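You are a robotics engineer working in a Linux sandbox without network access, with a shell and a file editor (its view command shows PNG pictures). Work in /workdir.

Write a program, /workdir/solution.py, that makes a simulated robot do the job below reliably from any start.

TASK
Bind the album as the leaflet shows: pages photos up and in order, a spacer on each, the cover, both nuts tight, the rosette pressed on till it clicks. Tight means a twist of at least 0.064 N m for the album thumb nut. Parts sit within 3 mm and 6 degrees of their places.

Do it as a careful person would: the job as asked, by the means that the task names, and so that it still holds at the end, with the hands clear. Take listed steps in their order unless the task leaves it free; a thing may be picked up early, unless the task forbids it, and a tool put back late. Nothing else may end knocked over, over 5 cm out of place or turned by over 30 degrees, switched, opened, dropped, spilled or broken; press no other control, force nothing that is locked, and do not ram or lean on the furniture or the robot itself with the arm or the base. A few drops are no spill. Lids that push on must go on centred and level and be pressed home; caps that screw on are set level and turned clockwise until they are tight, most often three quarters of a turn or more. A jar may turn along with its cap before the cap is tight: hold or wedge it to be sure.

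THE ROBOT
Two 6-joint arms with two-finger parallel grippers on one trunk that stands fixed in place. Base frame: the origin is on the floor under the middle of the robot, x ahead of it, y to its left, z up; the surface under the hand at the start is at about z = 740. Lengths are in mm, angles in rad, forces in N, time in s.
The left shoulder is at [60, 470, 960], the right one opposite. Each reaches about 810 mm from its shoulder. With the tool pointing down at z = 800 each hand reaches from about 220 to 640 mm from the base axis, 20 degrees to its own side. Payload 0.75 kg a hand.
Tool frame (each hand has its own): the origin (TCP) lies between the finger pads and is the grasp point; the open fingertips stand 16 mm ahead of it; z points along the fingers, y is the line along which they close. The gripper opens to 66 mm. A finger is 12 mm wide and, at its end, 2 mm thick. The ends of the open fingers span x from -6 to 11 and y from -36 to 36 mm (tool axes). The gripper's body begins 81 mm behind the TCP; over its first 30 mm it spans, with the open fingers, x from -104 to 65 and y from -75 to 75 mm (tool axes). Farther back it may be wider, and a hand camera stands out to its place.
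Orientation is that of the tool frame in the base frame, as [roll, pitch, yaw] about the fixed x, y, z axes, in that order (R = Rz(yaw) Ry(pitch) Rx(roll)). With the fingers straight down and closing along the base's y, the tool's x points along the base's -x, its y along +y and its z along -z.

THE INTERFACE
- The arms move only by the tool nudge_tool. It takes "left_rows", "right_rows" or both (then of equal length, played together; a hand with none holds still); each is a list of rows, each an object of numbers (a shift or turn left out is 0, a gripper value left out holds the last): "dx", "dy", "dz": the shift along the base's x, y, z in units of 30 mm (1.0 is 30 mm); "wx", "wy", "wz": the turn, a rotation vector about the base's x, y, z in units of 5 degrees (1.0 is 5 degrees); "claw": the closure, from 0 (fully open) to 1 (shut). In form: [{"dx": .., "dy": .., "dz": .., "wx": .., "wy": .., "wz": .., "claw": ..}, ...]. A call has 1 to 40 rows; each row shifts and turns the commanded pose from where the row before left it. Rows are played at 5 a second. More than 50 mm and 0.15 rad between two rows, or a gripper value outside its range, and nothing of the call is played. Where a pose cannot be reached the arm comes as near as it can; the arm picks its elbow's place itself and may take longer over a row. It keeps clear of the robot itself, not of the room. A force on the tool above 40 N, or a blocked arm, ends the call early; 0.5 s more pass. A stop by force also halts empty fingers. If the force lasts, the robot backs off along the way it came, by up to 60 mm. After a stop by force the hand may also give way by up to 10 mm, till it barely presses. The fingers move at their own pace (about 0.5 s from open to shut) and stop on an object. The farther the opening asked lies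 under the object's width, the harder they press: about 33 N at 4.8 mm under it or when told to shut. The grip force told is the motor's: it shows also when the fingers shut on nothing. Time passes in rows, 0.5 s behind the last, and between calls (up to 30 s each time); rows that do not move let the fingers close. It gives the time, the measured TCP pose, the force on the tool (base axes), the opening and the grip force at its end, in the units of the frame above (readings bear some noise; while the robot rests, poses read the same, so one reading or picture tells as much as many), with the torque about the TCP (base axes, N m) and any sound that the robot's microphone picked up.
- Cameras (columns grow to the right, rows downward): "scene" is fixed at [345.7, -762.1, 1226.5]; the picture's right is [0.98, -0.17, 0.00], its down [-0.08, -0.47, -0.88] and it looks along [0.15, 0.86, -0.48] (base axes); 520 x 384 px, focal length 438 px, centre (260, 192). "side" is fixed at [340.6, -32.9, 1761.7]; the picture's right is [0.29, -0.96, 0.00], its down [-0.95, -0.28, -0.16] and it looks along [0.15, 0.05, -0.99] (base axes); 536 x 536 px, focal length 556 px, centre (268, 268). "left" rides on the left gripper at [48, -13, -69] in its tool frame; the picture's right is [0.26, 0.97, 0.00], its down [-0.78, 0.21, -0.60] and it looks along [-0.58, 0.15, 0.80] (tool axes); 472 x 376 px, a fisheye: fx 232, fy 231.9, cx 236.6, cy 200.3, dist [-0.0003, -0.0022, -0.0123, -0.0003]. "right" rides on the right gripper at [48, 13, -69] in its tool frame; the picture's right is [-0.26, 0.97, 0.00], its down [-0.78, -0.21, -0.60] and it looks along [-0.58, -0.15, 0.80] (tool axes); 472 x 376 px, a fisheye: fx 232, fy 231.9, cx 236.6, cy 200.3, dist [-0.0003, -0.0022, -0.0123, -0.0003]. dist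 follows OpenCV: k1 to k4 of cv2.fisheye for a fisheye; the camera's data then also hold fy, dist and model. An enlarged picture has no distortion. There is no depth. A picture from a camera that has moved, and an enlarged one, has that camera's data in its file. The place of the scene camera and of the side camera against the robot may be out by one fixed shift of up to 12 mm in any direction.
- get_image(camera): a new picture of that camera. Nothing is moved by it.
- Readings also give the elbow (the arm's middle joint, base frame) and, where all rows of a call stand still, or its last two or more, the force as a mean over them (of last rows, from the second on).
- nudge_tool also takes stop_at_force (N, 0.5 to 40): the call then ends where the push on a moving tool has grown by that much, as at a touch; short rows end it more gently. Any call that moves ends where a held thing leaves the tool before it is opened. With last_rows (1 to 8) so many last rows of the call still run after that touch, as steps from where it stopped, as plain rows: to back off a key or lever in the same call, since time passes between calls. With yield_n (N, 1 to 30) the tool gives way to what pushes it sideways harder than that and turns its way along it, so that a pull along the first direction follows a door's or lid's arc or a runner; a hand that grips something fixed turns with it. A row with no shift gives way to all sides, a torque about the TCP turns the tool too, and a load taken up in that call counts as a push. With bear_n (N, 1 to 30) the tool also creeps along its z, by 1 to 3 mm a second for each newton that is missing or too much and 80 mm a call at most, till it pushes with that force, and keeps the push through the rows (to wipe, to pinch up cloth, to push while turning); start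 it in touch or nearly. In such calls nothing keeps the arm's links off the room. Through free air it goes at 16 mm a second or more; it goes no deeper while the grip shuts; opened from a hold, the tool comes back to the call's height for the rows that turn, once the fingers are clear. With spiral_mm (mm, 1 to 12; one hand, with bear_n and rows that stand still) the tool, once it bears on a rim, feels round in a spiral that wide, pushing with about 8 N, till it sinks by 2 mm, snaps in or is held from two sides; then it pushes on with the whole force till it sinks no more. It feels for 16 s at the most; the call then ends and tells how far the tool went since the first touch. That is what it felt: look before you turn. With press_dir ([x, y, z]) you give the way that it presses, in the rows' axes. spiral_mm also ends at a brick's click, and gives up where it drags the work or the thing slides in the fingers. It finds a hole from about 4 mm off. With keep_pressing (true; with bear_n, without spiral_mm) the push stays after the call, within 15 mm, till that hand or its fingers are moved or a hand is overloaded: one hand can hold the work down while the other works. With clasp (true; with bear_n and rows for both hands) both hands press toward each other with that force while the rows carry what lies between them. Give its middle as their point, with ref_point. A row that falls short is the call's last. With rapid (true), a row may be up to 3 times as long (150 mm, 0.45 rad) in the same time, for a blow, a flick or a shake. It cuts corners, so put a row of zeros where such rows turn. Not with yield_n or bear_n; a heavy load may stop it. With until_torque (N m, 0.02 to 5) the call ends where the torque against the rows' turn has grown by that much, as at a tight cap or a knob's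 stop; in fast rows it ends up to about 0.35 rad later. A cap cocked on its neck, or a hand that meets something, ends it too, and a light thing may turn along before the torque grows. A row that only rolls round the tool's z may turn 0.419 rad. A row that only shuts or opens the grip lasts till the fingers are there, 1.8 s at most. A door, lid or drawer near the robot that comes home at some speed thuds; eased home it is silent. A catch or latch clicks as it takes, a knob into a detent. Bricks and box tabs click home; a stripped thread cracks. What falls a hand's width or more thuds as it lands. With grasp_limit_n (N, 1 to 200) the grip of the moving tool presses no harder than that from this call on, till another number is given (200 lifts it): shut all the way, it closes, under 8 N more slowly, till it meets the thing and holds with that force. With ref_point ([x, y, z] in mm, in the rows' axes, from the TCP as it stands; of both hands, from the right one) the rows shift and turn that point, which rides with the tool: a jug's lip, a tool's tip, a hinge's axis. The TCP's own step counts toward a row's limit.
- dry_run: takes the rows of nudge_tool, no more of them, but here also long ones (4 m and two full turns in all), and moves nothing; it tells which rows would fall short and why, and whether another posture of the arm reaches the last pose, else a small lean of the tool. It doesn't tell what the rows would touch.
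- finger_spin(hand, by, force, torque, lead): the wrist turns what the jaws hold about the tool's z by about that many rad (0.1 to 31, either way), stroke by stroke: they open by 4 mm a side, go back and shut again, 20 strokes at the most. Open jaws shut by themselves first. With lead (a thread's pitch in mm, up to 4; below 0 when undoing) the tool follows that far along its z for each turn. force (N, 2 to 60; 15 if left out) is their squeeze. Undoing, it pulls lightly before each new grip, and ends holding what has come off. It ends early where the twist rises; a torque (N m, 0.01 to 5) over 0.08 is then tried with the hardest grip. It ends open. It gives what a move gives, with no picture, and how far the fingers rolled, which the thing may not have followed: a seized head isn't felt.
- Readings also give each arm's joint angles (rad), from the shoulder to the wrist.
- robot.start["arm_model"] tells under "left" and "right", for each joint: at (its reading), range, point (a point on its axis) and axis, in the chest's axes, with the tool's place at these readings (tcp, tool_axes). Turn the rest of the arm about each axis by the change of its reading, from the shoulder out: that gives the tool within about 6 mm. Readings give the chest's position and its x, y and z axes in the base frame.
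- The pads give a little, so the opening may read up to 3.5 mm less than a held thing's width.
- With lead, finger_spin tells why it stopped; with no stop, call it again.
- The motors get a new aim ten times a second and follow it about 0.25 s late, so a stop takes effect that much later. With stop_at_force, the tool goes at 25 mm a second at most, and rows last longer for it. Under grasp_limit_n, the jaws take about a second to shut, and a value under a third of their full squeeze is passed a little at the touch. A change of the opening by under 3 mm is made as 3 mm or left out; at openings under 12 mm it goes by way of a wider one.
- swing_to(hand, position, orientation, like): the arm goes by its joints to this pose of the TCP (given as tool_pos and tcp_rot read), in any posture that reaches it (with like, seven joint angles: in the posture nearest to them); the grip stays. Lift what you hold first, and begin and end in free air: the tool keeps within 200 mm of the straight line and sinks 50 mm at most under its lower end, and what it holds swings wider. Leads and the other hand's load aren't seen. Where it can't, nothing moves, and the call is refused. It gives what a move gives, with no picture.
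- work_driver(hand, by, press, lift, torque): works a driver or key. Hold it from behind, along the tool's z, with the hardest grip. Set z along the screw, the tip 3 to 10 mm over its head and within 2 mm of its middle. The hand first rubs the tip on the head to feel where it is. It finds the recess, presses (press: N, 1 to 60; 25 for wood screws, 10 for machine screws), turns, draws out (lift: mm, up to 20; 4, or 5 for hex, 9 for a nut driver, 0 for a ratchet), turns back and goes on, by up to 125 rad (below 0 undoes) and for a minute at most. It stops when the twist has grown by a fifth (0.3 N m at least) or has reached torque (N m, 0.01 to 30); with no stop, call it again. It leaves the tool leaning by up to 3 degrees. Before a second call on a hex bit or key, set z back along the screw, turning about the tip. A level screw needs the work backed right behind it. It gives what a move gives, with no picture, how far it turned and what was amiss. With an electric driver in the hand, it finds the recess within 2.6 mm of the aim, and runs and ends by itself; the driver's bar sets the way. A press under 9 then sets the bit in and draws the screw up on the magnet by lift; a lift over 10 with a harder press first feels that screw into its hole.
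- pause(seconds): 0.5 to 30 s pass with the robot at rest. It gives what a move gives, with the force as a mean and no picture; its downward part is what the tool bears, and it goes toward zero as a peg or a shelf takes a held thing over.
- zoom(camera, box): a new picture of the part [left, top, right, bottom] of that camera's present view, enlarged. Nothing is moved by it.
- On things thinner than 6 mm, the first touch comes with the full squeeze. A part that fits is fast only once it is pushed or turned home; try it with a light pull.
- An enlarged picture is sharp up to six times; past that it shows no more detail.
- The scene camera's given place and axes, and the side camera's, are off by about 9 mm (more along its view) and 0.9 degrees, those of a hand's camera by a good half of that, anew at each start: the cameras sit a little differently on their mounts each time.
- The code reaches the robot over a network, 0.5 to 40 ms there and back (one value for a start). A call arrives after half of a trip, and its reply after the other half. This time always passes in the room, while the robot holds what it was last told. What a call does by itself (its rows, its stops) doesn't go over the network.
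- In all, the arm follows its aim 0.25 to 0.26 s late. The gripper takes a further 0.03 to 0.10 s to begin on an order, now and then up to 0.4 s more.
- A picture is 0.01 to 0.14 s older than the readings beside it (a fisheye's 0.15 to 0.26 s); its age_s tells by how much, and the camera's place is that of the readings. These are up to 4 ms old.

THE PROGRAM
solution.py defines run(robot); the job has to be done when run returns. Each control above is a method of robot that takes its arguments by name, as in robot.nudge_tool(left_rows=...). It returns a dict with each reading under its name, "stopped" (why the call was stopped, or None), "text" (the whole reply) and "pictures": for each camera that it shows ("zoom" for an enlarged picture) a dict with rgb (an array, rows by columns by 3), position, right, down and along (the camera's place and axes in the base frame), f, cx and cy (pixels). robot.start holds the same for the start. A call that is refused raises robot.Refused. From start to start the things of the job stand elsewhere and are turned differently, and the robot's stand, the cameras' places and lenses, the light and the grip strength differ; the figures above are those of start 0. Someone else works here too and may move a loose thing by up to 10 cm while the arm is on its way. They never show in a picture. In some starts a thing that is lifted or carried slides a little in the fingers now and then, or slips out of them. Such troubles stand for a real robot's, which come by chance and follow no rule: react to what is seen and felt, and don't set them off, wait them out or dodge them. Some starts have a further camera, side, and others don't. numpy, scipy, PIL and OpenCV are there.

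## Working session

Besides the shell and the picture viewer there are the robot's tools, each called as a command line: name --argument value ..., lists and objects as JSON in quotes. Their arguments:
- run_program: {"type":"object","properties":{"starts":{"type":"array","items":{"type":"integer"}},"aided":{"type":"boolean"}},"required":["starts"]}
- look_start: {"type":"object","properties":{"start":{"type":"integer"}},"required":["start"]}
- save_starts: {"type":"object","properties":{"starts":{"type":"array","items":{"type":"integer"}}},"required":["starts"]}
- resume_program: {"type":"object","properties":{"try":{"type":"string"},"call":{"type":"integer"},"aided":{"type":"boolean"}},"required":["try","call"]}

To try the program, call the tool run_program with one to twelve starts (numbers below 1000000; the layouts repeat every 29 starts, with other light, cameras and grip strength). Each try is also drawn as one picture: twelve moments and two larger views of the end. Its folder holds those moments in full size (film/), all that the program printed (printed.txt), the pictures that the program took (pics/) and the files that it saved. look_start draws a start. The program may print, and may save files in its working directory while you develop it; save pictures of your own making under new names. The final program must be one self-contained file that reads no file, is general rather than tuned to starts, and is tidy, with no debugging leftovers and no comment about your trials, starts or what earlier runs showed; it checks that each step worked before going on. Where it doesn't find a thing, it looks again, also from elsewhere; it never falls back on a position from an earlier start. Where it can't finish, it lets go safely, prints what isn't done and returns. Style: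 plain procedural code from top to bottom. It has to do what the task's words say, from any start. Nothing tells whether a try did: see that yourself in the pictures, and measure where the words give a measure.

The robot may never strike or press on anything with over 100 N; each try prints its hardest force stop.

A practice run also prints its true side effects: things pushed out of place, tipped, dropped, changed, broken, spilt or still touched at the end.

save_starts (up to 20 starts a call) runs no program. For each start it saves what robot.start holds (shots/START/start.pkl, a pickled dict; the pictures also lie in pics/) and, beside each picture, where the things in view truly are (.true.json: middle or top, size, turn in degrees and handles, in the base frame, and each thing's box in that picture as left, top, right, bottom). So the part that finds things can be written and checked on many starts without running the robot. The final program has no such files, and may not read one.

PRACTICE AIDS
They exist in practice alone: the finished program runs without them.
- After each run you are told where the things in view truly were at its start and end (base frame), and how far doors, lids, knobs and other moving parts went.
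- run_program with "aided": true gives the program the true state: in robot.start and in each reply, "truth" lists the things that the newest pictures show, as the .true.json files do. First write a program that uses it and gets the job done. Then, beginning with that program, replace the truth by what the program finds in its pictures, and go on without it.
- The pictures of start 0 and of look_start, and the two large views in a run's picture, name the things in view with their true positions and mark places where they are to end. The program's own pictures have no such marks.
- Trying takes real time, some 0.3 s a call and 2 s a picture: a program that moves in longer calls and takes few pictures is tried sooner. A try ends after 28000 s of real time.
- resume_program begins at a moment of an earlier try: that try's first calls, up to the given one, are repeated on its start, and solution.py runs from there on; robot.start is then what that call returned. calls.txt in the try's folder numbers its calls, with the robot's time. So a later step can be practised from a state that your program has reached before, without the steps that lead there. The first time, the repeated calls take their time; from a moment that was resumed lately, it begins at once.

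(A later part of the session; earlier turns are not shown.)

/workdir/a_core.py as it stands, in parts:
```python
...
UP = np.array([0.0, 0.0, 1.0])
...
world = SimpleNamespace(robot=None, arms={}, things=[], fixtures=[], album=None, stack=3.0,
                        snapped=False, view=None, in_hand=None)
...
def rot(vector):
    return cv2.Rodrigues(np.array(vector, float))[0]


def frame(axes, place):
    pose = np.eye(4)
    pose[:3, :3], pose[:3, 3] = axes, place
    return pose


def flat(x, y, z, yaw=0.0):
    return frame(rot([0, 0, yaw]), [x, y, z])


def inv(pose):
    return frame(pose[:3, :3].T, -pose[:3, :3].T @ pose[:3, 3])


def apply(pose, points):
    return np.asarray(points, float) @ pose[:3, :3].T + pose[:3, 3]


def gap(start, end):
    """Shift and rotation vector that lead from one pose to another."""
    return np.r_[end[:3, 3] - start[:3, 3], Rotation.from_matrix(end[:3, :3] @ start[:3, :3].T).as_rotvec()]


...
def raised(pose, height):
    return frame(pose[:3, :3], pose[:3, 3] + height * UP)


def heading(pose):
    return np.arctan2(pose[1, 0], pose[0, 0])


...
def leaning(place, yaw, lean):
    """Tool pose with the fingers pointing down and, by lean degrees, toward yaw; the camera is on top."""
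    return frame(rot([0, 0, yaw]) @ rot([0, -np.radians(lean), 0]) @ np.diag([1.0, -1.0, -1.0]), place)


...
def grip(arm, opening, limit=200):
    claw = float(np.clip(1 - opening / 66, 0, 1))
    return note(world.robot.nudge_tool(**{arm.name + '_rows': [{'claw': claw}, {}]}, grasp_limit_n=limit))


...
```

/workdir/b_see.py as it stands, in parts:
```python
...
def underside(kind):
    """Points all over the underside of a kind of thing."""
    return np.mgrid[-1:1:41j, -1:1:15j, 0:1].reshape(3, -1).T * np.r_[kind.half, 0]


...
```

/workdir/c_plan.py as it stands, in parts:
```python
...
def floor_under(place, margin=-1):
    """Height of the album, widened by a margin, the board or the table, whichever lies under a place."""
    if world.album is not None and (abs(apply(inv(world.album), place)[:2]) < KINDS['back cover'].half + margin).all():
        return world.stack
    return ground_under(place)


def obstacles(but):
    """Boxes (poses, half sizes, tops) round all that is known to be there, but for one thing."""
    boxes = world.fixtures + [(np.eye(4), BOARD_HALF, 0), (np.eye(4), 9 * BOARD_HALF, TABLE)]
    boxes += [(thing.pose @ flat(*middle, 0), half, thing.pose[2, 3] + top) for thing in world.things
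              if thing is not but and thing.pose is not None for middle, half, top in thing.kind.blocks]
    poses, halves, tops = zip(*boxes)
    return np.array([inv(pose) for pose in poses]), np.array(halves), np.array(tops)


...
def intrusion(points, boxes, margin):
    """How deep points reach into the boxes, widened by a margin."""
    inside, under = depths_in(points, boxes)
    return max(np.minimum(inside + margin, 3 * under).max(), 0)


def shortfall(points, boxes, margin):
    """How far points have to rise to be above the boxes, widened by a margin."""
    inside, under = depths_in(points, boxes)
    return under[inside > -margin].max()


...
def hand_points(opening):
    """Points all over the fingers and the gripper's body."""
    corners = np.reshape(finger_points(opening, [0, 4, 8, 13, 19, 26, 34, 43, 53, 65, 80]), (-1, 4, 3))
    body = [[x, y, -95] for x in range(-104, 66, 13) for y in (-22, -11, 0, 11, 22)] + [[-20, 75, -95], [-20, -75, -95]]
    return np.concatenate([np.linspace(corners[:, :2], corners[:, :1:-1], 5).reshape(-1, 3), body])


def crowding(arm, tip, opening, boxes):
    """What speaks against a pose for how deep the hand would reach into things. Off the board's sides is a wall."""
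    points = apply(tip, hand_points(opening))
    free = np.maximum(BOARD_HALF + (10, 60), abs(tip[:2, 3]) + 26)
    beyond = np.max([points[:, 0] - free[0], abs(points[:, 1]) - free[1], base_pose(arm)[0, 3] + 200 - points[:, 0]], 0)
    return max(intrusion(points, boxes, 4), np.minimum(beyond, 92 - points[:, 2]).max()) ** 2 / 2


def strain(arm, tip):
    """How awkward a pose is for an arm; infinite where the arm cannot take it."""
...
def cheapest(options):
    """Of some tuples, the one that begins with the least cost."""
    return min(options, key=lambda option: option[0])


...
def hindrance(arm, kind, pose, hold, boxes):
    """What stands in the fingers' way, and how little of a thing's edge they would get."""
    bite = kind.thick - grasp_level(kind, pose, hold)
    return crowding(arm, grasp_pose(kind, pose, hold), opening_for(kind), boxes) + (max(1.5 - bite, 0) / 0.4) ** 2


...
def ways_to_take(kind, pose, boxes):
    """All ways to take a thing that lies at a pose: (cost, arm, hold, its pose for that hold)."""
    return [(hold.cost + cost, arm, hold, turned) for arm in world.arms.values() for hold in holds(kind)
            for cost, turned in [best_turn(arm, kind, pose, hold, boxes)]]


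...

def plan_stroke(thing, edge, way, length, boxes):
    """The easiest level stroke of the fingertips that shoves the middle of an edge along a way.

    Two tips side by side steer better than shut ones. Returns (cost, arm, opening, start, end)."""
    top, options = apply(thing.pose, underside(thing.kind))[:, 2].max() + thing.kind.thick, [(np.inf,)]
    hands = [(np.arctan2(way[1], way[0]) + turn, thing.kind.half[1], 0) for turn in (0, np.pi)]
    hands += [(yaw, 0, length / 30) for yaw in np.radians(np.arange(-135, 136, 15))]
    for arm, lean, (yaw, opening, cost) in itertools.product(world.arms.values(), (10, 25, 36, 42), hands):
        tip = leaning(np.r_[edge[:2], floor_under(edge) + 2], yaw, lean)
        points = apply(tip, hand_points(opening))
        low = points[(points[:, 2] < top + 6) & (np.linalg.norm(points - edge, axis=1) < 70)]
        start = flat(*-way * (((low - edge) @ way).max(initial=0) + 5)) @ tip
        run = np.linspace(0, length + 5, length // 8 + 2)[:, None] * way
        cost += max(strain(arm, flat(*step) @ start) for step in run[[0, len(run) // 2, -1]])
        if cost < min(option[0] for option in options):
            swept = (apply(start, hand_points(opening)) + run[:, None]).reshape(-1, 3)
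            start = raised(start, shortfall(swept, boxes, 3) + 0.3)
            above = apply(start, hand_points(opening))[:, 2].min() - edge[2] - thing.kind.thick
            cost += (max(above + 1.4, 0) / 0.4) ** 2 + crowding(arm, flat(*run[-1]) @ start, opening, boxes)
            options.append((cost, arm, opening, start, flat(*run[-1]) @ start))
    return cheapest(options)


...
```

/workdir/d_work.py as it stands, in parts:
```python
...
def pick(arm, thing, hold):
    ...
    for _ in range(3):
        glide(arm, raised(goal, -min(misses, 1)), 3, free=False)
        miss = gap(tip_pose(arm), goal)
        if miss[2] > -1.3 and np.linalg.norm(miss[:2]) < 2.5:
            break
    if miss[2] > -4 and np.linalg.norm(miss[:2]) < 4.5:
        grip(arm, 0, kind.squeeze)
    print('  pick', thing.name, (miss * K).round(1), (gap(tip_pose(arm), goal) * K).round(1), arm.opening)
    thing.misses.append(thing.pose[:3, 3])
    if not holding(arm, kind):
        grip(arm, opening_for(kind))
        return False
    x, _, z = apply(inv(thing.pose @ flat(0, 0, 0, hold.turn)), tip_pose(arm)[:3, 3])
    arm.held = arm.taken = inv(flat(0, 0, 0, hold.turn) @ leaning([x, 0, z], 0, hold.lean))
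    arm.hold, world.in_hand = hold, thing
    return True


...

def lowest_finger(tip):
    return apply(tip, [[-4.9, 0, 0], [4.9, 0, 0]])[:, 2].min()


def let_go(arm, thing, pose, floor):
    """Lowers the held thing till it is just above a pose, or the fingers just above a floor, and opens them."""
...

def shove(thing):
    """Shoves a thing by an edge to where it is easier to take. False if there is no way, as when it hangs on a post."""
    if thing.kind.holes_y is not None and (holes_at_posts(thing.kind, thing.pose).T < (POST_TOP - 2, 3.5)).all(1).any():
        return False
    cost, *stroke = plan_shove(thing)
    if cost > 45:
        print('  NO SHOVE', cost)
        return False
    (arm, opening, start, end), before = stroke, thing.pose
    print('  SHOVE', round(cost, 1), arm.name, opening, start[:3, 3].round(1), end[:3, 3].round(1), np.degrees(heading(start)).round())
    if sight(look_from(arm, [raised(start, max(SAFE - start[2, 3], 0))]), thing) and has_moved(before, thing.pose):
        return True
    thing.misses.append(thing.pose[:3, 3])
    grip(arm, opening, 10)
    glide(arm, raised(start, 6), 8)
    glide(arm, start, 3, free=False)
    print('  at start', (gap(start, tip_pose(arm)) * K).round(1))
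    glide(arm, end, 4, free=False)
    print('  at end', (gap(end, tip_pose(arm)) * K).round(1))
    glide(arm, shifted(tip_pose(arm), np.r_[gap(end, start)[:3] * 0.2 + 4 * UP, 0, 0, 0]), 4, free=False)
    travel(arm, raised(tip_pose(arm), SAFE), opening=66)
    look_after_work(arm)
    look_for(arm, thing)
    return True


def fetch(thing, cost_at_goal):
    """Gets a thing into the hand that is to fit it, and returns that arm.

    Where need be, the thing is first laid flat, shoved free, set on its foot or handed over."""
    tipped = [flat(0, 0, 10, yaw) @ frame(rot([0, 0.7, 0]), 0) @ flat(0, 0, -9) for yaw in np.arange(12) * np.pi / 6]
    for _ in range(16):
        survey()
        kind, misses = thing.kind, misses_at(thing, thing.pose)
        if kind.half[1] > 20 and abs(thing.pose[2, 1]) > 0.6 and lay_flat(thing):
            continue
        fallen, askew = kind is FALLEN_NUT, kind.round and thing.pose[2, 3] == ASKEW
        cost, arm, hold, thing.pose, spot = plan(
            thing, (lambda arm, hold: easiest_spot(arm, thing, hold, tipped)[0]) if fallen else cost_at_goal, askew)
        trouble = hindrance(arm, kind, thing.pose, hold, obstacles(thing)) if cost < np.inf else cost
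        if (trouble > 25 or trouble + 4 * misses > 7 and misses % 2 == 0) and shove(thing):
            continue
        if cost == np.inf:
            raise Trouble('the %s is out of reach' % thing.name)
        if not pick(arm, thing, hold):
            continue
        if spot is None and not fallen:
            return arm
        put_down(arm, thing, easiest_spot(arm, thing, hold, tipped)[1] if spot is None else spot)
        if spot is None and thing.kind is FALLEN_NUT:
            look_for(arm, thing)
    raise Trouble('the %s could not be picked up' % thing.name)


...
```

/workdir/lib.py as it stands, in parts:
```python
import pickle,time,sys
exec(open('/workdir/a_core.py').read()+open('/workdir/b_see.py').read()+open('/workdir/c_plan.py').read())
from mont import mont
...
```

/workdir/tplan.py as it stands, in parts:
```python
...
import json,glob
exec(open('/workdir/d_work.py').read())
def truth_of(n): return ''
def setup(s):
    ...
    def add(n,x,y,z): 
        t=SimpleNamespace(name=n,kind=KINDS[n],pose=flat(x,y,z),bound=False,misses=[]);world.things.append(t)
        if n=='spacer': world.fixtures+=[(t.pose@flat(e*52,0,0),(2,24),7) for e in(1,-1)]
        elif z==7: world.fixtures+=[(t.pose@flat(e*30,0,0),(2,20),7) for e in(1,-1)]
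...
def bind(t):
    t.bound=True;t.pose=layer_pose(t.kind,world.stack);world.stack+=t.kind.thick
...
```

View /workdir/runs/036_start13/film.png

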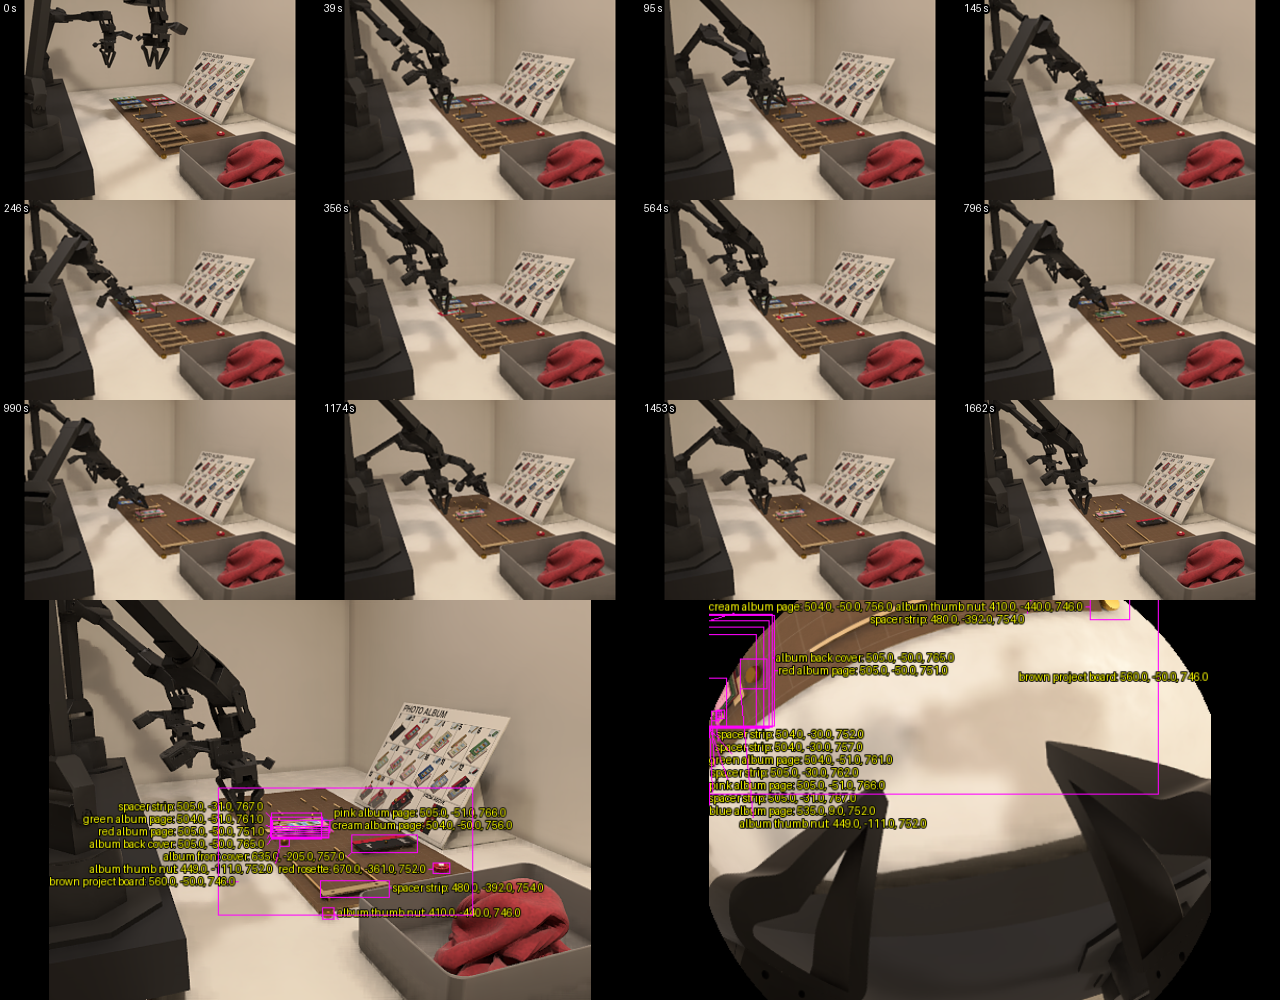

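```bash
cd /workdir && cp c_plan.py c_plan_v6.py && cp d_work.py d_work_v6.py && python3 - <<'E'
s=open('c_plan.py').read()
i=s.index('def plan_stroke')
s=s[:i]+'''def plan_stroke(kind, edge, way, length, boxes):
    """The easiest level stroke of the fingertips that shoves a point of an edge: (cost, arm, opening, start, end).

    Two tips side by side steer best. Shut ones, edgewise and tipped forward, get into a narrow gap."""
    ahead, top, best = np.arctan2(way[1], way[0]), edge[2] + kind.thick, (np.inf,)
    hands = [(ahead + turn, 0, kind.half[1], 0) for turn in (0, np.pi)]
    hands += [(yaw, 0, 0, length / 30) for yaw in np.radians(np.arange(-135, 136, 15))]
    hands += [(ahead + turn, 0.42, 0, 1 + length / 30) for turn in (np.pi / 2, -np.pi / 2)]
    for arm, lean, (yaw, roll, opening, cost) in itertools.product(world.arms.values(), (10, 25, 36, 42), hands):
        tip = frame(rot(np.cross(UP, way) * roll), edge) @ leaning([0, 0, 0], yaw, lean)
        tip = raised(tip, max(floor_under(edge), edge[2] - 5) - lowest_finger(tip))
        points = apply(tip, hand_points(opening))
        reach = ((points[(points[:, 2] < top + 2) & (np.linalg.norm(points - edge, axis=1) < 70)] - edge) @ way).max(initial=0)
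        cost += max(strain(arm, flat(*way * (run - reach)) @ tip) for run in (-5, length / 2, length))
        for room in (5, 1.5) if cost < best[0] else ():
            run = np.linspace(-room, length, length // 8 + 2)[:, None] * way - reach * way
            lift = shortfall((points + run[:, None]).reshape(-1, 3), boxes, 0.7 * room) + 0.3
            start, end = (raised(flat(*step) @ tip, max(lift, 0)) for step in run[[0, -1]])
            slipping = (max(lowest_finger(start) - edge[2] - min(kind.thick, 5) + 1.4, 0) / 0.4) ** 2
            best = cheapest([best, (cost + 3 / room + slipping + crowding(arm, end, opening, boxes), arm, opening, start, end)])
    return best


def plan_shove(thing):
    """Chooses how to shove a thing to where it is easier to take: (cost, edge, arm, opening, start, end).

    A shove toward the robot is worth a try even where it leads to no good place. None is tried twice if others will do."""
    kind, boxes, best = thing.kind, obstacles(thing), (np.inf,)
    body, firm = apply(thing.pose, underside(kind)) + 4 * UP, obstacles(thing, loose=False)
    pushes = [(side * np.eye(3)[axis], slide) for side in (1, -1) for axis, slide in ((0, 0), (1, 0), (1, 45), (1, -45))]
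    for out, slide in pushes:
        way, edge = thing.pose[:3, :3] @ out * [1, 1, 0], apply(thing.pose, [slide, 0, 0] - out * np.r_[kind.half, 0])
        way, tries = way / np.linalg.norm(way), sum(np.linalg.norm((edge - old)[:2]) < 8 for old in thing.shoves)
        for length in (12, 24, 40, 60, 85, 110) if abs(slide) < kind.half[0] else ():
            cost = 12 * tries + length / 25 + abs(slide) * (length + 12) / 300
            bump = max(intrusion(body + way * run, firm, 0) for run in range(4, length + 1, 4)) - intrusion(body, firm, 0)
            if bump > 1.5 or cost > best[0]:
                break
            level = flat(*(thing.pose[:3, 3] + way * length)[:2], 0, heading(thing.pose))
            height = shortfall(apply(level, underside(kind)), firm, 1)
            cost += min(height - shortfall(level[None, :3, 3], firm, -3), 12) / 1.5
            hope = 30 + 100 * max(way[0] - 0.3, 0) - min(length, 60) / 8
            cost += min(cheapest(ways_to_take(kind, raised(level, height), boxes))[0], hope)
            stroke = plan_stroke(kind, edge, way, length, boxes) if cost < best[0] else (np.inf,)
            best = cheapest([best, (cost + stroke[0], edge, *stroke[1:])])
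    return best
'''
s=s.replace('''def obstacles(but):
    """Boxes (poses, half sizes, tops) round all that is known to be there, but for one thing."""''','''def obstacles(but, loose=True):
    """Boxes (poses, half sizes, tops) round all that is known to be there, but for one thing or all loose ones."""''')
s=s.replace('''              if thing is not but and thing.pose is not None for middle, half, top in thing.kind.blocks]''','''              if thing is not but and thing.pose is not None and (loose or thing.bound)
              for middle, half, top in thing.kind.blocks]''')
s=s.replace('''def crowding(arm''','''def lowest_finger(tip):
    return apply(tip, [[-4.9, 0, 0], [4.9, 0, 0]])[:, 2].min()


def crowding(arm''')
open('c_plan.py','w').write(s)
s=open('d_work.py').read()
s=s.replace('''def lowest_finger(tip):
    return apply(tip, [[-4.9, 0, 0], [4.9, 0, 0]])[:, 2].min()


''','')
s=s.replace('''def shove(thing):
    """Shoves a thing by an edge to where it is easier to take. False if there is no way, as when it hangs on a post."""''','''def shove(thing, limit):
    """Shoves a thing by an edge to where it is easier to take. False if that costs over a limit, or it hangs on a post."""''')
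s=s.replace('''    if cost > 45:
        print('  NO SHOVE', cost)
        return False
    (arm, opening, start, end), before = stroke, thing.pose''','''    if cost > min(limit, 60):
        print('  NO SHOVE', cost)
        return False
    (edge, arm, opening, start, end), before = stroke, thing.pose''')
s=s.replace('''    thing.misses.append(thing.pose[:3, 3])
    grip(arm, opening, 10)''','''    thing.shoves.append(edge)
    grip(arm, opening, 10)''')
s=s.replace('''        if (trouble > 25 or trouble + 4 * misses > 7 and misses % 2 == 0) and shove(thing):''','''        trouble += 8 * max(misses - 1, 0)
        if trouble > 7 and shove(thing, trouble + 5):''')
s=s.replace("misses=[])","misses=[], shoves=[])")
open('d_work.py','w').write(s)
s=open('tplan.py').read().replace("misses=[])","misses=[],shoves=[])")
open('tplan.py','w').write(s)
E
cat > t69.py <<'E'
from tplan import *
def roll(a): return frame(rot([np.radians(a),0,0]),0)
d=np.radians
C=[(1,11,'cover lean',flat(-28.7,-44.1,15)@roll(31)),(1,11,'cover jig',flat(19.5,-56.5,4.3)@roll(5)),(5,6,'sp jig',flat(27.2,-42,5.1,d(176))),(16,8,'sp jig',flat(35.4,-44.8,4.1,d(175))),
(16,8,'sp flat',flat(37.3,-45.2,0,d(174))),(13,9,'page jig',flat(28,57.2,5.4)@roll(-4)),(1,8,'sp jig near',flat(-58.7,-44.5,3.8)),
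(0,8,'beside',flat(0,38,8)),(5,8,'beside',flat(0,38,8)),(0,10,'beside2',flat(0,47,0)),(5,10,'beside2',flat(0,47,0)),(0,9,'adjacent',flat(0,-66.5,0)),(5,9,'adjacent',flat(0,-66.5,0)),(5,9,'adjacent',flat(0,66.5,0)),
(0,9,'flush',flat(0,57.2,5)@roll(-7)),(5,9,'flush',flat(0,57.2,5)@roll(-7)),(5,9,'flush-',flat(0,-57.2,5)@roll(7)),(8,9,'flush',flat(0,57.2,5)@roll(-7)),(0,7,'side -y',flat(0,-50,10)@roll(20)),(5,7,'side -y',flat(0,-50,10)@roll(20)),
(0,12,'nut corner',flat(-32,-39,0)),(5,12,'nut corner',flat(32,39,0)),(0,14,'ros beside',flat(0,-45,0)),(5,14,'ros beside',flat(0,45,0))]
for s,n,name,p in C[int(sys.argv[1])::2]:
    setup(s)
    for t in world.things[1:min(n,12)]: bind(t)
    t=world.things[n]; t.pose=world.album@p; t0=time.time()
    c,arm,hold,pose=cheapest(ways_to_take(t.kind,t.pose,obstacles(t)))
    h=hindrance(arm,t.kind,pose,hold,obstacles(t))
    c2,*r=plan_shove(t)
    print(s,t.name,world.stack,name,'take',round(c,1),'hind',round(h,1),'| shove',round(c2,1),*((r[1].name,r[2],(inv(world.album)@r[3])[:3,3].round(1),(inv(world.album)@r[4])[:3,3].round(1),r[3][:3,2],np.degrees(heading(r[3])).round()) if len(r)>1 else ()),round(time.time()-t0,1),flush=True)
E
(timeout 550 python3 t69.py 0 > /tmp/a.txt 2>&1 & timeout 550 python3 t69.py 1 > /tmp/b.txt 2>&1; wait; cat /tmp/a.txt /tmp/b.txt); grep -h "held thing left" runs/036*/printed.txt | cut -c1-80; grep -c "held thing left" runs/036*/printed.txt
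```

```text
1 front cover 28 cover lean take 36.3 hind 35.4 | shove 3.2 left 29.0 [-28.7  -9.8  30.4] [-28.7 -54.8  30.4] [ 0.   -0.42 -0.91] -90.0 4.5
5 spacer 15 sp jig take 41.7 hind 35.5 | shove 43.4 right 0 [-37.9 -37.4   5.2] [-24.5 -38.4   5.2] [ 0.29  0.51 -0.81] 60.0 9.0
16 spacer 20 sp flat take 95.0 hind 90.0 | shove 58.1 right 0 [-30.5 -38.1   2.8] [-13.6 -39.9   2.8] [ 0.21  0.37 -0.91] 60.0 7.4
1 spacer 20 sp jig near take 1.2 hind 0.0 | shove 6.3 left 0 [-103.7  -26.3    1.2] [-103.7  -43.3    1.2] [ 0.15 -0.09 -0.98] -30.0 7.7
5 spacer 20 beside take 729.3 hind 729.0 | shove 15.6 left 0 [87.9 38.  11.6] [22.9 38.  11.6] [ 0.58 -0.33 -0.74] -30.0 10.8
5 spacer 25 beside2 take 27.8 hind 25.2 | shove 14.5 left 0 [73.4 47.   3.6] [31.9 47.   3.6] [ 0.58 -0.33 -0.74] -30.0 9.8
5 blue page 23 adjacent take 26.0 hind 20.0 | shove 5.8 right 0 [  0.  -32.4   1.7] [  0.  -45.9   1.7] [ 0.17  0.4  -0.9 ] -4.0 4.5
0 blue page 23 flush take 1183.8 hind 1183.8 | shove 11.0 left 28.0 [71.8 57.2  4.3] [-14.7  57.2   4.3] [ 0.42 -0.   -0.91] -0.0 9.7
5 blue page 23 flush- take 1183.8 hind 1183.8 | shove 14.0 right 0 [ 80.8 -57.2   6.3] [ 15.8 -57.2   6.3] [ 0.47  0.47 -0.74] 45.0 6.4
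0 pink page 18 side -y take 15.1 hind 15.1 | shove 2.4 left 0 [  0.  -15.2  20.4] [  0.  -44.2  20.4] [ 0.37 -0.21 -0.91] -30.0 4.5
0 nut 31 nut corner take 7.3 hind 5.3 | shove 18.0 right 0 [-46.8 -39.    8.3] [-33.3 -39.    8.3] [ 0.17  0.65 -0.74] 75.0 10.8
0 rosette 31 ros beside take 1.3 hind 0.0 | shove 2.7 right 0 [ 36.9 -45.    6.3] [ 19.9 -45.    6.3] [ 0.58  0.33 -0.74] 30.0 7.5
1 front cover 28 cover jig take 2491.8 hind 2491.8 | shove 18.3 right 0 [102.4 -56.5   6.3] [ 12.4 -56.5   6.3] [ 0.58  0.33 -0.74] 30.0 8.3
16 spacer 20 sp jig take 59.0 hind 52.0 | shove 49.1 right 0 [-33.6 -38.8   8.7] [-16.6 -40.2   8.7] [ 0.57  0.15 -0.81] 15.0 8.6
13 blue page 23 page jig take 101.0 hind 92.2 | shove 17.9 left 0 [109.9  57.2   6.3] [19.9 57.2  6.3] [ 0.58 -0.33 -0.74] -30.0 11.1
0 spacer 20 beside take 729.0 hind 729.0 | shove 10.9 left 0 [81.4 38.  11.2] [16.4 38.  11.2] [ 0.57 -0.15 -0.81] -15.0 10.6
0 spacer 25 beside2 take 27.5 hind 25.2 | shove 10.9 left 0 [72.9 47.   2.4] [ 7.9 47.   2.4] [ 0.41 -0.11 -0.91] -15.0 10.5
0 blue page 23 adjacent take 26.5 hind 20.0 | shove 5.2 right 0 [  0.  -32.4   1.7] [  0.  -45.9   1.7] [ 0.17  0.4  -0.9 ] -4.0 5.0
5 blue page 23 adjacent take 30.9 hind 28.9 | shove 5.8 left 0 [ 0.  32.4  1.7] [ 0.  45.9  1.7] [ 0.17 -0.4  -0.9 ] 4.0 4.3
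5 blue page 23 flush take 1183.8 hind 1183.8 | shove 12.9 left 0 [81.9 57.2  6.3] [16.9 57.2  6.3] [ 0.58 -0.33 -0.74] -30.0 11.0
8 blue page 23 flush take 1183.8 hind 1183.8 | shove 10.9 left 28.0 [70.4 57.2  1.7] [-16.1  57.2   1.7] [ 0.17 -0.   -0.98] -0.0 10.5
5 pink page 18 side -y take 15.1 hind 15.1 | shove 2.4 right 0 [ 0.  -9.2 21.2] [  0.  -38.2  21.2] [ 0.51  0.29 -0.81] 30.0 3.9
5 nut 31 nut corner take 10.0 hind 0.6 | shove 26.1 left 0 [66.6 39.   8.3] [25.1 39.   8.3] [ 0.33 -0.58 -0.74] -60.0 7.7
5 rosette 31 ros beside take 1.4 hind 0.0 | shove 2.8 left 0 [36.5 45.   5.4] [19.5 45.   5.4] [ 0.51 -0.29 -0.81] -30.0 6.0
   [call 88 nudge_tool] stopped in row 3 (left hand): the held thing left the to
   [call 575 nudge_tool] stopped in row 11 (left hand): the held thing left the 
   [call 120 nudge_tool] stopped in row 2 (right hand): the held thing left the 
   [call 148 nudge_tool] stopped in row 7 (left hand): the held thing left the t
   [call 294 nudge_tool] stopped in row 8 (left hand): the held thing left the t
   [call 125 nudge_tool] stopped in row 12 (left hand): the held thing left the 
   [call 385 nudge_tool] stopped in row 11 (left hand): the held thing left the 
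   [call 150 nudge_tool] stopped in row 1 (left hand): the held thing left the t
   [call 328 nudge_tool] stopped in row 13 (left hand): the held thing left the 
   [call 224 nudge_tool] stopped in row 18 (left hand): the held thing left the 
   [call 356 nudge_tool] stopped in row 10 (left hand): the held thing left the 
   [call 439 nudge_tool] stopped in row 9 (left hand): the held thing left the t
runs/036_start0/printed.txt:0
runs/036_start1/printed.txt:2
runs/036_start13/printed.txt:1
runs/036_start16/printed.txt:2
runs/036_start2/printed.txt:0
runs/036_start4/printed.txt:2
runs/036_start5/printed.txt:0
runs/036_start6/printed.txt:2
runs/036_start8/printed.txt:3
```

```bash
cd /workdir && python3 - <<'E'
s=open('c_plan.py').read()
old=s[s.index("        reach = ((points["):s.index("            start, end = (raised(")]
new='''        low = points[(points[:, 2] < top + 2) & (np.linalg.norm(points - edge, axis=1) < 70)]
        reach = ((low - edge) @ way).max(initial=0)
        cost += max(strain(arm, flat(*way * run) @ tip) for run in (-reach - 5, length / 2 - reach, length - reach))
        for back, margin in ((reach + 5, 3.5), (2.2 if roll else reach + 1.5, 0.8)) if cost < best[0] else ():
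            run = np.linspace(-back, length - reach, length // 8 + 2)[:, None] * way
            lift = shortfall((points + run[:, None]).reshape(-1, 3), boxes, margin) + 0.3
'''
s=s.replace(old,new).replace("cost + 3 / room + slipping","cost + 2 / margin + slipping")
s=s.replace("for axis, slide in ((0, 0), (1, 0), (1, 45), (1, -45))]","for axis, slides in enumerate([(0,), (0, -20, 20, -45, 45)]) for slide in slides]")
open('c_plan.py','w').write(s)
E
grep -n "def plan_stroke" -A26 c_plan.py; (timeout 550 python3 t69.py 0 > /tmp/a.txt 2>&1 & timeout 550 python3 t69.py 1 > /tmp/b.txt 2>&1; wait; cat /tmp/a.txt /tmp/b.txt); grep -h -B3 -A3 "held thing left" runs/036*/printed.txt | cut -c1-150
```

```text
220:def plan_stroke(kind, edge, way, length, boxes):
221-    """The easiest level stroke of the fingertips that shoves a point of an edge: (cost, arm, opening, start, end).
222-
223-    Two tips side by side steer best. Shut ones, edgewise and tipped forward, get into a narrow gap."""
224-    ahead, top, best = np.arctan2(way[1], way[0]), edge[2] + kind.thick, (np.inf,)
225-    hands = [(ahead + turn, 0, kind.half[1], 0) for turn in (0, np.pi)]
226-    hands += [(yaw, 0, 0, length / 30) for yaw in np.radians(np.arange(-135, 136, 15))]
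227-    hands += [(ahead + turn, 0.42, 0, 1 + length / 30) for turn in (np.pi / 2, -np.pi / 2)]
228-    for arm, lean, (yaw, roll, opening, cost) in itertools.product(world.arms.values(), (10, 25, 36, 42), hands):
229-        tip = frame(rot(np.cross(UP, way) * roll), edge) @ leaning([0, 0, 0], yaw, lean)
230-        tip = raised(tip, max(floor_under(edge), edge[2] - 5) - lowest_finger(tip))
231-        points = apply(tip, hand_points(opening))
232-        low = points[(points[:, 2] < top + 2) & (np.linalg.norm(points - edge, axis=1) < 70)]
233-        reach = ((low - edge) @ way).max(initial=0)
234-        cost += max(strain(arm, flat(*way * run) @ tip) for run in (-reach - 5, length / 2 - reach, length - reach))
235-        for back, margin in ((reach + 5, 3.5), (2.2 if roll else reach + 1.5, 0.8)) if cost < best[0] else ():
236-            run = np.linspace(-back, length - reach, length // 8 + 2)[:, None] * way
237-            lift = shortfall((points + run[:, None]).reshape(-1, 3), boxes, margin) + 0.3
238-            start, end = (raised(flat(*step) @ tip, max(lift, 0)) for step in run[[0, -1]])
239-            slipping = (max(lowest_finger(start) - edge[2] - min(kind.thick, 5) + 1.4, 0) / 0.4) ** 2
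240-            best = cheapest([best, (cost + 2 / margin + slipping + crowding(arm, end, opening, boxes), arm, opening, start, end)])
241-    return best
242-
243-
244-def plan_shove(thing):
245-    """Chooses how to shove a thing to where it is easier to take: (cost, edge, arm, opening, start, end).
246-
1 front cover 28 cover lean take 36.3 hind 35.4 | shove 3.2 left 29.0 [-28.7  -9.8  30.4] [-28.7 -54.8  30.4] [ 0.   -0.42 -0.91] -90.0 5.8
5 spacer 15 sp jig take 41.7 hind 35.5 | shove 15.2 right 0 [ 27.9 -31.8   9.7] [ 27.  -44.6   9.7] [ 0.45  0.34 -0.83] -15.0 12.2
16 spacer 20 sp flat take 95.0 hind 90.0 | shove 58.1 right 0 [-30.5 -38.1   2.8] [-13.6 -39.9   2.8] [ 0.21  0.37 -0.91] 60.0 13.3
1 spacer 20 sp jig near take 1.2 hind 0.0 | shove 4.2 left 0 [-78.7 -26.8   2.4] [-78.7 -43.8   2.4] [ 0.3  -0.3  -0.91] -45.0 9.6
5 spacer 20 beside take 729.3 hind 729.0 | shove 15.6 left 0 [87.9 38.  11.6] [22.9 38.  11.6] [ 0.58 -0.33 -0.74] -30.0 17.4
5 spacer 25 beside2 take 27.8 hind 25.2 | shove 5.0 left 0 [ 0.  36.8  2.8] [ 0.  45.1  2.8] [ 0.42 -0.37 -0.83] 11.0 6.7
5 blue page 23 adjacent take 26.0 hind 20.0 | shove 5.0 right 0 [  0.  -36.3   2.8] [  0.  -44.6   2.8] [ 0.42  0.37 -0.83] -11.0 6.5
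0 blue page 23 flush take 1183.8 hind 1183.8 | shove 11.5 left 28.0 [71.8 57.2  4.3] [-14.7  57.2   4.3] [ 0.42 -0.   -0.91] -0.0 14.6
5 blue page 23 flush- take 1183.8 hind 1183.8 | shove 14.0 right 0 [ 80.8 -57.2   6.3] [ 15.8 -57.2   6.3] [ 0.47  0.47 -0.74] 45.0 9.3
0 pink page 18 side -y take 15.1 hind 15.1 | shove 2.3 left 0 [  0.  -15.2  20.4] [  0.  -44.2  20.4] [ 0.37 -0.21 -0.91] -30.0 6.0
0 nut 31 nut corner take 7.3 hind 5.3 | shove 18.5 right 0 [-46.8 -39.    8.3] [-33.3 -39.    8.3] [ 0.17  0.65 -0.74] 75.0 12.2
0 rosette 31 ros beside take 1.3 hind 0.0 | shove 2.7 right 0 [ 36.9 -45.    6.3] [ 19.9 -45.    6.3] [ 0.58  0.33 -0.74] 30.0 8.5
1 front cover 28 cover jig take 2491.8 hind 2491.8 | shove 18.3 right 0 [102.4 -56.5   6.3] [ 12.4 -56.5   6.3] [ 0.58  0.33 -0.74] 30.0 15.0
16 spacer 20 sp jig take 59.0 hind 52.0 | shove 8.0 right 0 [ 36.3 -34.6   8.7] [ 35.  -48.9   8.7] [ 0.61  0.28 -0.74] -22.0 8.2
13 blue page 23 page jig take 101.0 hind 92.2 | shove 17.9 left 0 [109.9  57.2   6.3] [19.9 57.2  6.3] [ 0.58 -0.33 -0.74] -30.0 17.3
0 spacer 20 beside take 729.0 hind 729.0 | shove 10.9 left 0 [81.4 38.  11.2] [16.4 38.  11.2] [ 0.57 -0.15 -0.81] -15.0 17.9
0 spacer 25 beside2 take 27.5 hind 25.2 | shove 4.6 left 0 [ 0.  36.8  1.7] [ 0.  44.   1.7] [ 0.17 -0.4  -0.9 ] 4.0 9.7
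0 blue page 23 adjacent take 26.5 hind 20.0 | shove 5.0 right 0 [  0.  -36.3   3.9] [  0.  -43.    3.9] [ 0.67  0.3  -0.68] -20.0 7.4
5 blue page 23 adjacent take 30.9 hind 28.9 | shove 5.0 left 0 [ 0.  36.3  2.8] [ 0.  44.6  2.8] [ 0.42 -0.37 -0.83] 11.0 6.5
5 blue page 23 flush take 1183.8 hind 1183.8 | shove 12.9 left 0 [81.9 57.2  6.3] [16.9 57.2  6.3] [ 0.58 -0.33 -0.74] -30.0 17.8
8 blue page 23 flush take 1183.8 hind 1183.8 | shove 11.4 left 28.0 [70.4 57.2  1.7] [-16.1  57.2   1.7] [ 0.17 -0.   -0.98] -0.0 15.6
5 pink page 18 side -y take 15.1 hind 15.1 | shove 2.3 right 0 [ 0.  -9.2 21.2] [  0.  -38.2  21.2] [ 0.51  0.29 -0.81] 30.0 5.2
5 nut 31 nut corner take 10.0 hind 0.6 | shove 26.6 left 0 [66.6 39.   8.3] [25.1 39.   8.3] [ 0.33 -0.58 -0.74] -60.0 8.9
5 rosette 31 ros beside take 1.4 hind 0.0 | shove 2.8 left 0 [36.5 45.   5.4] [19.5 45.   5.4] [ 0.51 -0.29 -0.81] -30.0 7.0
  locate left 136 0.9 0.13 [-4.8  2.8  1.1  5.4 17.7 -2.1]
  sight red page 1.0 [-0.4 -0.2 -0.4 -0.8 -2.   0. ]
  pick red page [-0.7  0.1 -0.8  6.1  1.7  3.6] [-1.2  0.4 -0.4  5.8  7.2 -1.7] 55.0
   [call 88 nudge_tool] stopped in row 3 (left hand): the held thing left the tool; the commanded pose is now the measured one
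  LOOK FOR red page [-221.   -0.    0.]
  found red page True 1.0 [-219.9   -0.3   -6.8] [-219.9   -0.3   -6. ] [127.   0.] T [-220    0   -4] y127 t0 |
  posts 0.66 0.89 [[40.4, 19.6], [-39.8, 20.6]]
--
  sight blue page 0.99 [-0.1 -0.2 -0.5 -8.6 -4.4  1.3]
  pick blue page [-0.3 -0.3  0.6  4.4  1.3 -1.9] [-0.8 -0.7  0.5  4.4  1.9 -2.5] 55.0
  hold 0.97 [ 0.3  0.1 -0.8 -4.2 -0.6 -3.5] 55.0
   [call 575 nudge_tool] stopped in row 11 (left hand): the held thing left the tool; the commanded pose is now the measured one
  above [ 2.3 -1.  10.5 -8.9 -8.4  1.4]
  LOOK FOR blue page [-53.  -1.  52.]
  found blue page True 0.99 [-51.6 -11.5  22.7] [-51.6 -11.5  23. ] [1. 1.] T [-52 -11  25] y1 t0 |
--
  found red page False 1.0 [-64.9  88.7   0.4] [-64.9  88.7   0. ] [1. 2.] T [-66  89   2] y1 t0 |
  plan red page 8.7 right [36, -34, 0, 5.5] 1.0 None hind 4.4
  sight red page 0.99 [-0.6 -0.1  0.6  7.7 13.3 -1.4]
   [call 120 nudge_tool] stopped in row 2 (right hand): the held thing left the tool; the commanded pose is now the measured one
  pick red page [-0.4  0.5 -1.  -3.5  3.   0.8] [-0.7 -0.9 -2.  -6.1  2.8 -5.8] 27.0
  plan red page 8.6 right [36, -34, 0, 5.5] 1.0 None hind 4.3
  sight red page 0.98 [  0.5   6.5   1.    6.8  19.9 -40.8]
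--
  plan cream page 5.0 left [39, -34, 0, 5.5] -0.0 None hind 0.0
  sight cream page 1.0 [ 2.1 -1.4 -2.1 -2.8  4.3  1.7]
  pick cream page [ 0.1  0.8 -0.5 15.5 12.4 14. ] [ 0.1  0.9 -0.7 15.9 12.6 13.6] 55.1
   [call 148 nudge_tool] stopped in row 7 (left hand): the held thing left the tool; the commanded pose is now the measured one
  LOOK FOR cream page [-111.  150.   19.]
  found cream page False 1.0 [-81.7 154.2   8. ] [-81.7 154.2   8. ] [-0.  1.] T [-82 154   9] y0 t0 |
  posts 0.84 0.3 [[39.6, 20.0], [-37.8, 21.0]]
--
  plan cream page 5.5 left [36, -34, 0, 5.5] -5.0 None hind 0.0
  sight cream page 1.0 [ 0.4 -0.1 -1.8 -4.7  2.1  0.9]
  pick cream page [ 0.   1.  -0.8  7.9  7.   6.8] [-0.   1.  -0.8  7.6  7.3  7.7] 55.1
   [call 294 nudge_tool] stopped in row 8 (left hand): the held thing left the tool; the commanded pose is now the measured one
  LOOK FOR cream page [-23.  68.  47.]
  found cream page False 1.0 [ 7.4 65.9  4.3] [ 7.7 65.8  3. ] [-4.  5.] T [ 7 66  5] y-3 t6 |
  posts 0.89 0.75 [[39.8, 20.0], [-40.6, 19.8]]
--
  plan spacer 0.0 left [31, 0, 0, 3] 0.0 None hind 0.0
  sight spacer 1.0 [ -0.8  -0.4  -0.3  -2.7 -11.3  -3. ]
  pick spacer [-0.4  1.  -1.1  5.5  4.7  4.1] [-0.1  1.  -0.9  5.7  3.2  3.7] 14.8
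   [call 125 nudge_tool] stopped in row 12 (left hand): the held thing left the tool; the commanded pose is now the measured one
  LOOK FOR spacer [-62.  11.  58.]
  found spacer True 0.99 [-62.8   8.5   7.8] [-62.7   8.4   6.8] [ 0. 12.] T [-63   9   9] y0 t12 |
  posts 0.76 0.84 [[40.0, 20.0], [-40.2, 19.8]]
--
  plan pink page 0.4 left [31, 0, 0, 5.5] -1.0 None hind 0.3
  sight pink page 1.0 [-0.1 -0.1  0.9 39.1 -5.3  1. ]
  pick pink page [0.4 0.4 0.2 8.4 8.5 5.2] [-0.1  0.8  0.5 11.5  9.5  8.4] 55.0
   [call 385 nudge_tool] stopped in row 11 (left hand): the held thing left the tool; the commanded pose is now the measured one
  LOOK FOR pink page [19. 72. 55.]
  found pink page False 1.0 [20.3 68.9  0.6] [20.3 68.9  0. ] [1. 1.] T [20 69  2] y1 t0 |
  posts 0.88 0.71 [[40.0, 19.8], [-40.2, 19.8]]
--
  sight cream page 0.93 [ -0.3   9.1   2.6  42.5   4.8 -31.5]
  plan cream page 5.0 left [31, -12, 0, 5.5] -1.0 None hind 4.7
  sight cream page 1.0 [-0.   0.1  0.6  6.7  1.7 -2.3]
   [call 150 nudge_tool] stopped in row 1 (left hand): the held thing left the tool; the commanded pose is now the measured one
  pick cream page [  0.3   1.3  -0.4  -5.4  -8.6 -13.2] [-0.3  1.1 -0.7 -8.9 -7.7 -7.7] 26.0
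  plan cream page 4.0 left [31, -12, 0, 5.5] -2.0 None hind 3.7
  sight cream page 1.0 [   2.7   11.4    0.2 -234.    23.4 -194.7]
--
  plan spacer 0.0 left [31, 0, 0, 3] 0.0 None hind 0.0
  sight spacer 1.0 [ 1.1  0.7 -0.3 -0.8 -8.9  0.3]
  pick spacer [ 0.7  1.1 -0.4  3.3  3.1  4.1] [ 0.7  0.9 -0.6  1.9  3.3  4.8] 14.9
   [call 328 nudge_tool] stopped in row 13 (left hand): the held thing left the tool; the commanded pose is now the measured one
  INJECTED DROP spacer stack 15.0 [-15.   1.  47.]
  LOOK FOR spacer [-71.   0.  51.]
  found spacer True 1.0 [-68.7   1.1  18.5] [-68.7   1.1  18.5] [-0.  1.] T [-68   1  19] y0 t0 |
--
  plan green page 0.6 left [39, 0, 0, 5.5] -0.0 None hind 0.0
  sight green page 1.0 [ 0.2  0.5 -0.  -1.6  1.3  2.5]
  pick green page [-0.2  1.2 -0.8  6.  17.8  1.9] [-0.7  2.2 -1.2  6.9 19.2  9.5] 55.0
   [call 224 nudge_tool] stopped in row 18 (left hand): the held thing left the tool; the commanded pose is now the measured one
  LOOK FOR green page [  9. 201.  42.]
  found green page False 1.0 [ 10.4 198.3  11.3] [ 10.4 198.3  11.3] [0. 3.] T [ 10 198  13] y0 t3 |
  posts 0.89 0.83 [[40.0, 19.8], [-40.2, 20.0]]
--
  plan spacer 1.5 left [31, 0, 0, 0] -3.0 None hind 0.0
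  sight spacer 0.99 [ 0.1 -0.1 -0.7  2.9  4.  -2.3]
  pick spacer [ 0.2 -0.8  0.1 -7.4 -5.  -1.7] [ 0.1 -0.5 -0.2 -7.  -4.5 -1.5] 14.7
   [call 356 nudge_tool] stopped in row 10 (left hand): the held thing left the tool; the commanded pose is now the measured one
  LOOK FOR spacer [-56.  19.  61.]
  found spacer True 0.98 [-54.1  18.   33.4] [-54.1  18.   33.4] [-2. 16.] T [-55  18  36] y179 t135 |
  posts 0.1 0.51 [[42.0, 16.8], [-39.4, 18.2]]
--
  sight blue page 1.0 [ 1.  -0.  -2.4 -8.1 -0.   1.7]
  pick blue page [-0.   0.9 -0.5  0.8  4.2  3.6] [ 0.1  0.8 -0.2  1.1  4.2  4.1] 55.0
  hold 0.96 [ -0.2   0.1   0.2   0.9 -11.1   6.6] 55.0
   [call 439 nudge_tool] stopped in row 9 (left hand): the held thing left the tool; the commanded pose is now the measured one
  above [  3.2  -0.2  12.  -10.9 -10.6   3.5]
  LOOK FOR blue page [-52.  -0.  53.]
  found blue page True 1.0 [-51.2 -11.6  22.7] [-51.2 -11.6  23. ] [0. 1.] T [-52 -11  25] y0 t0 |
```

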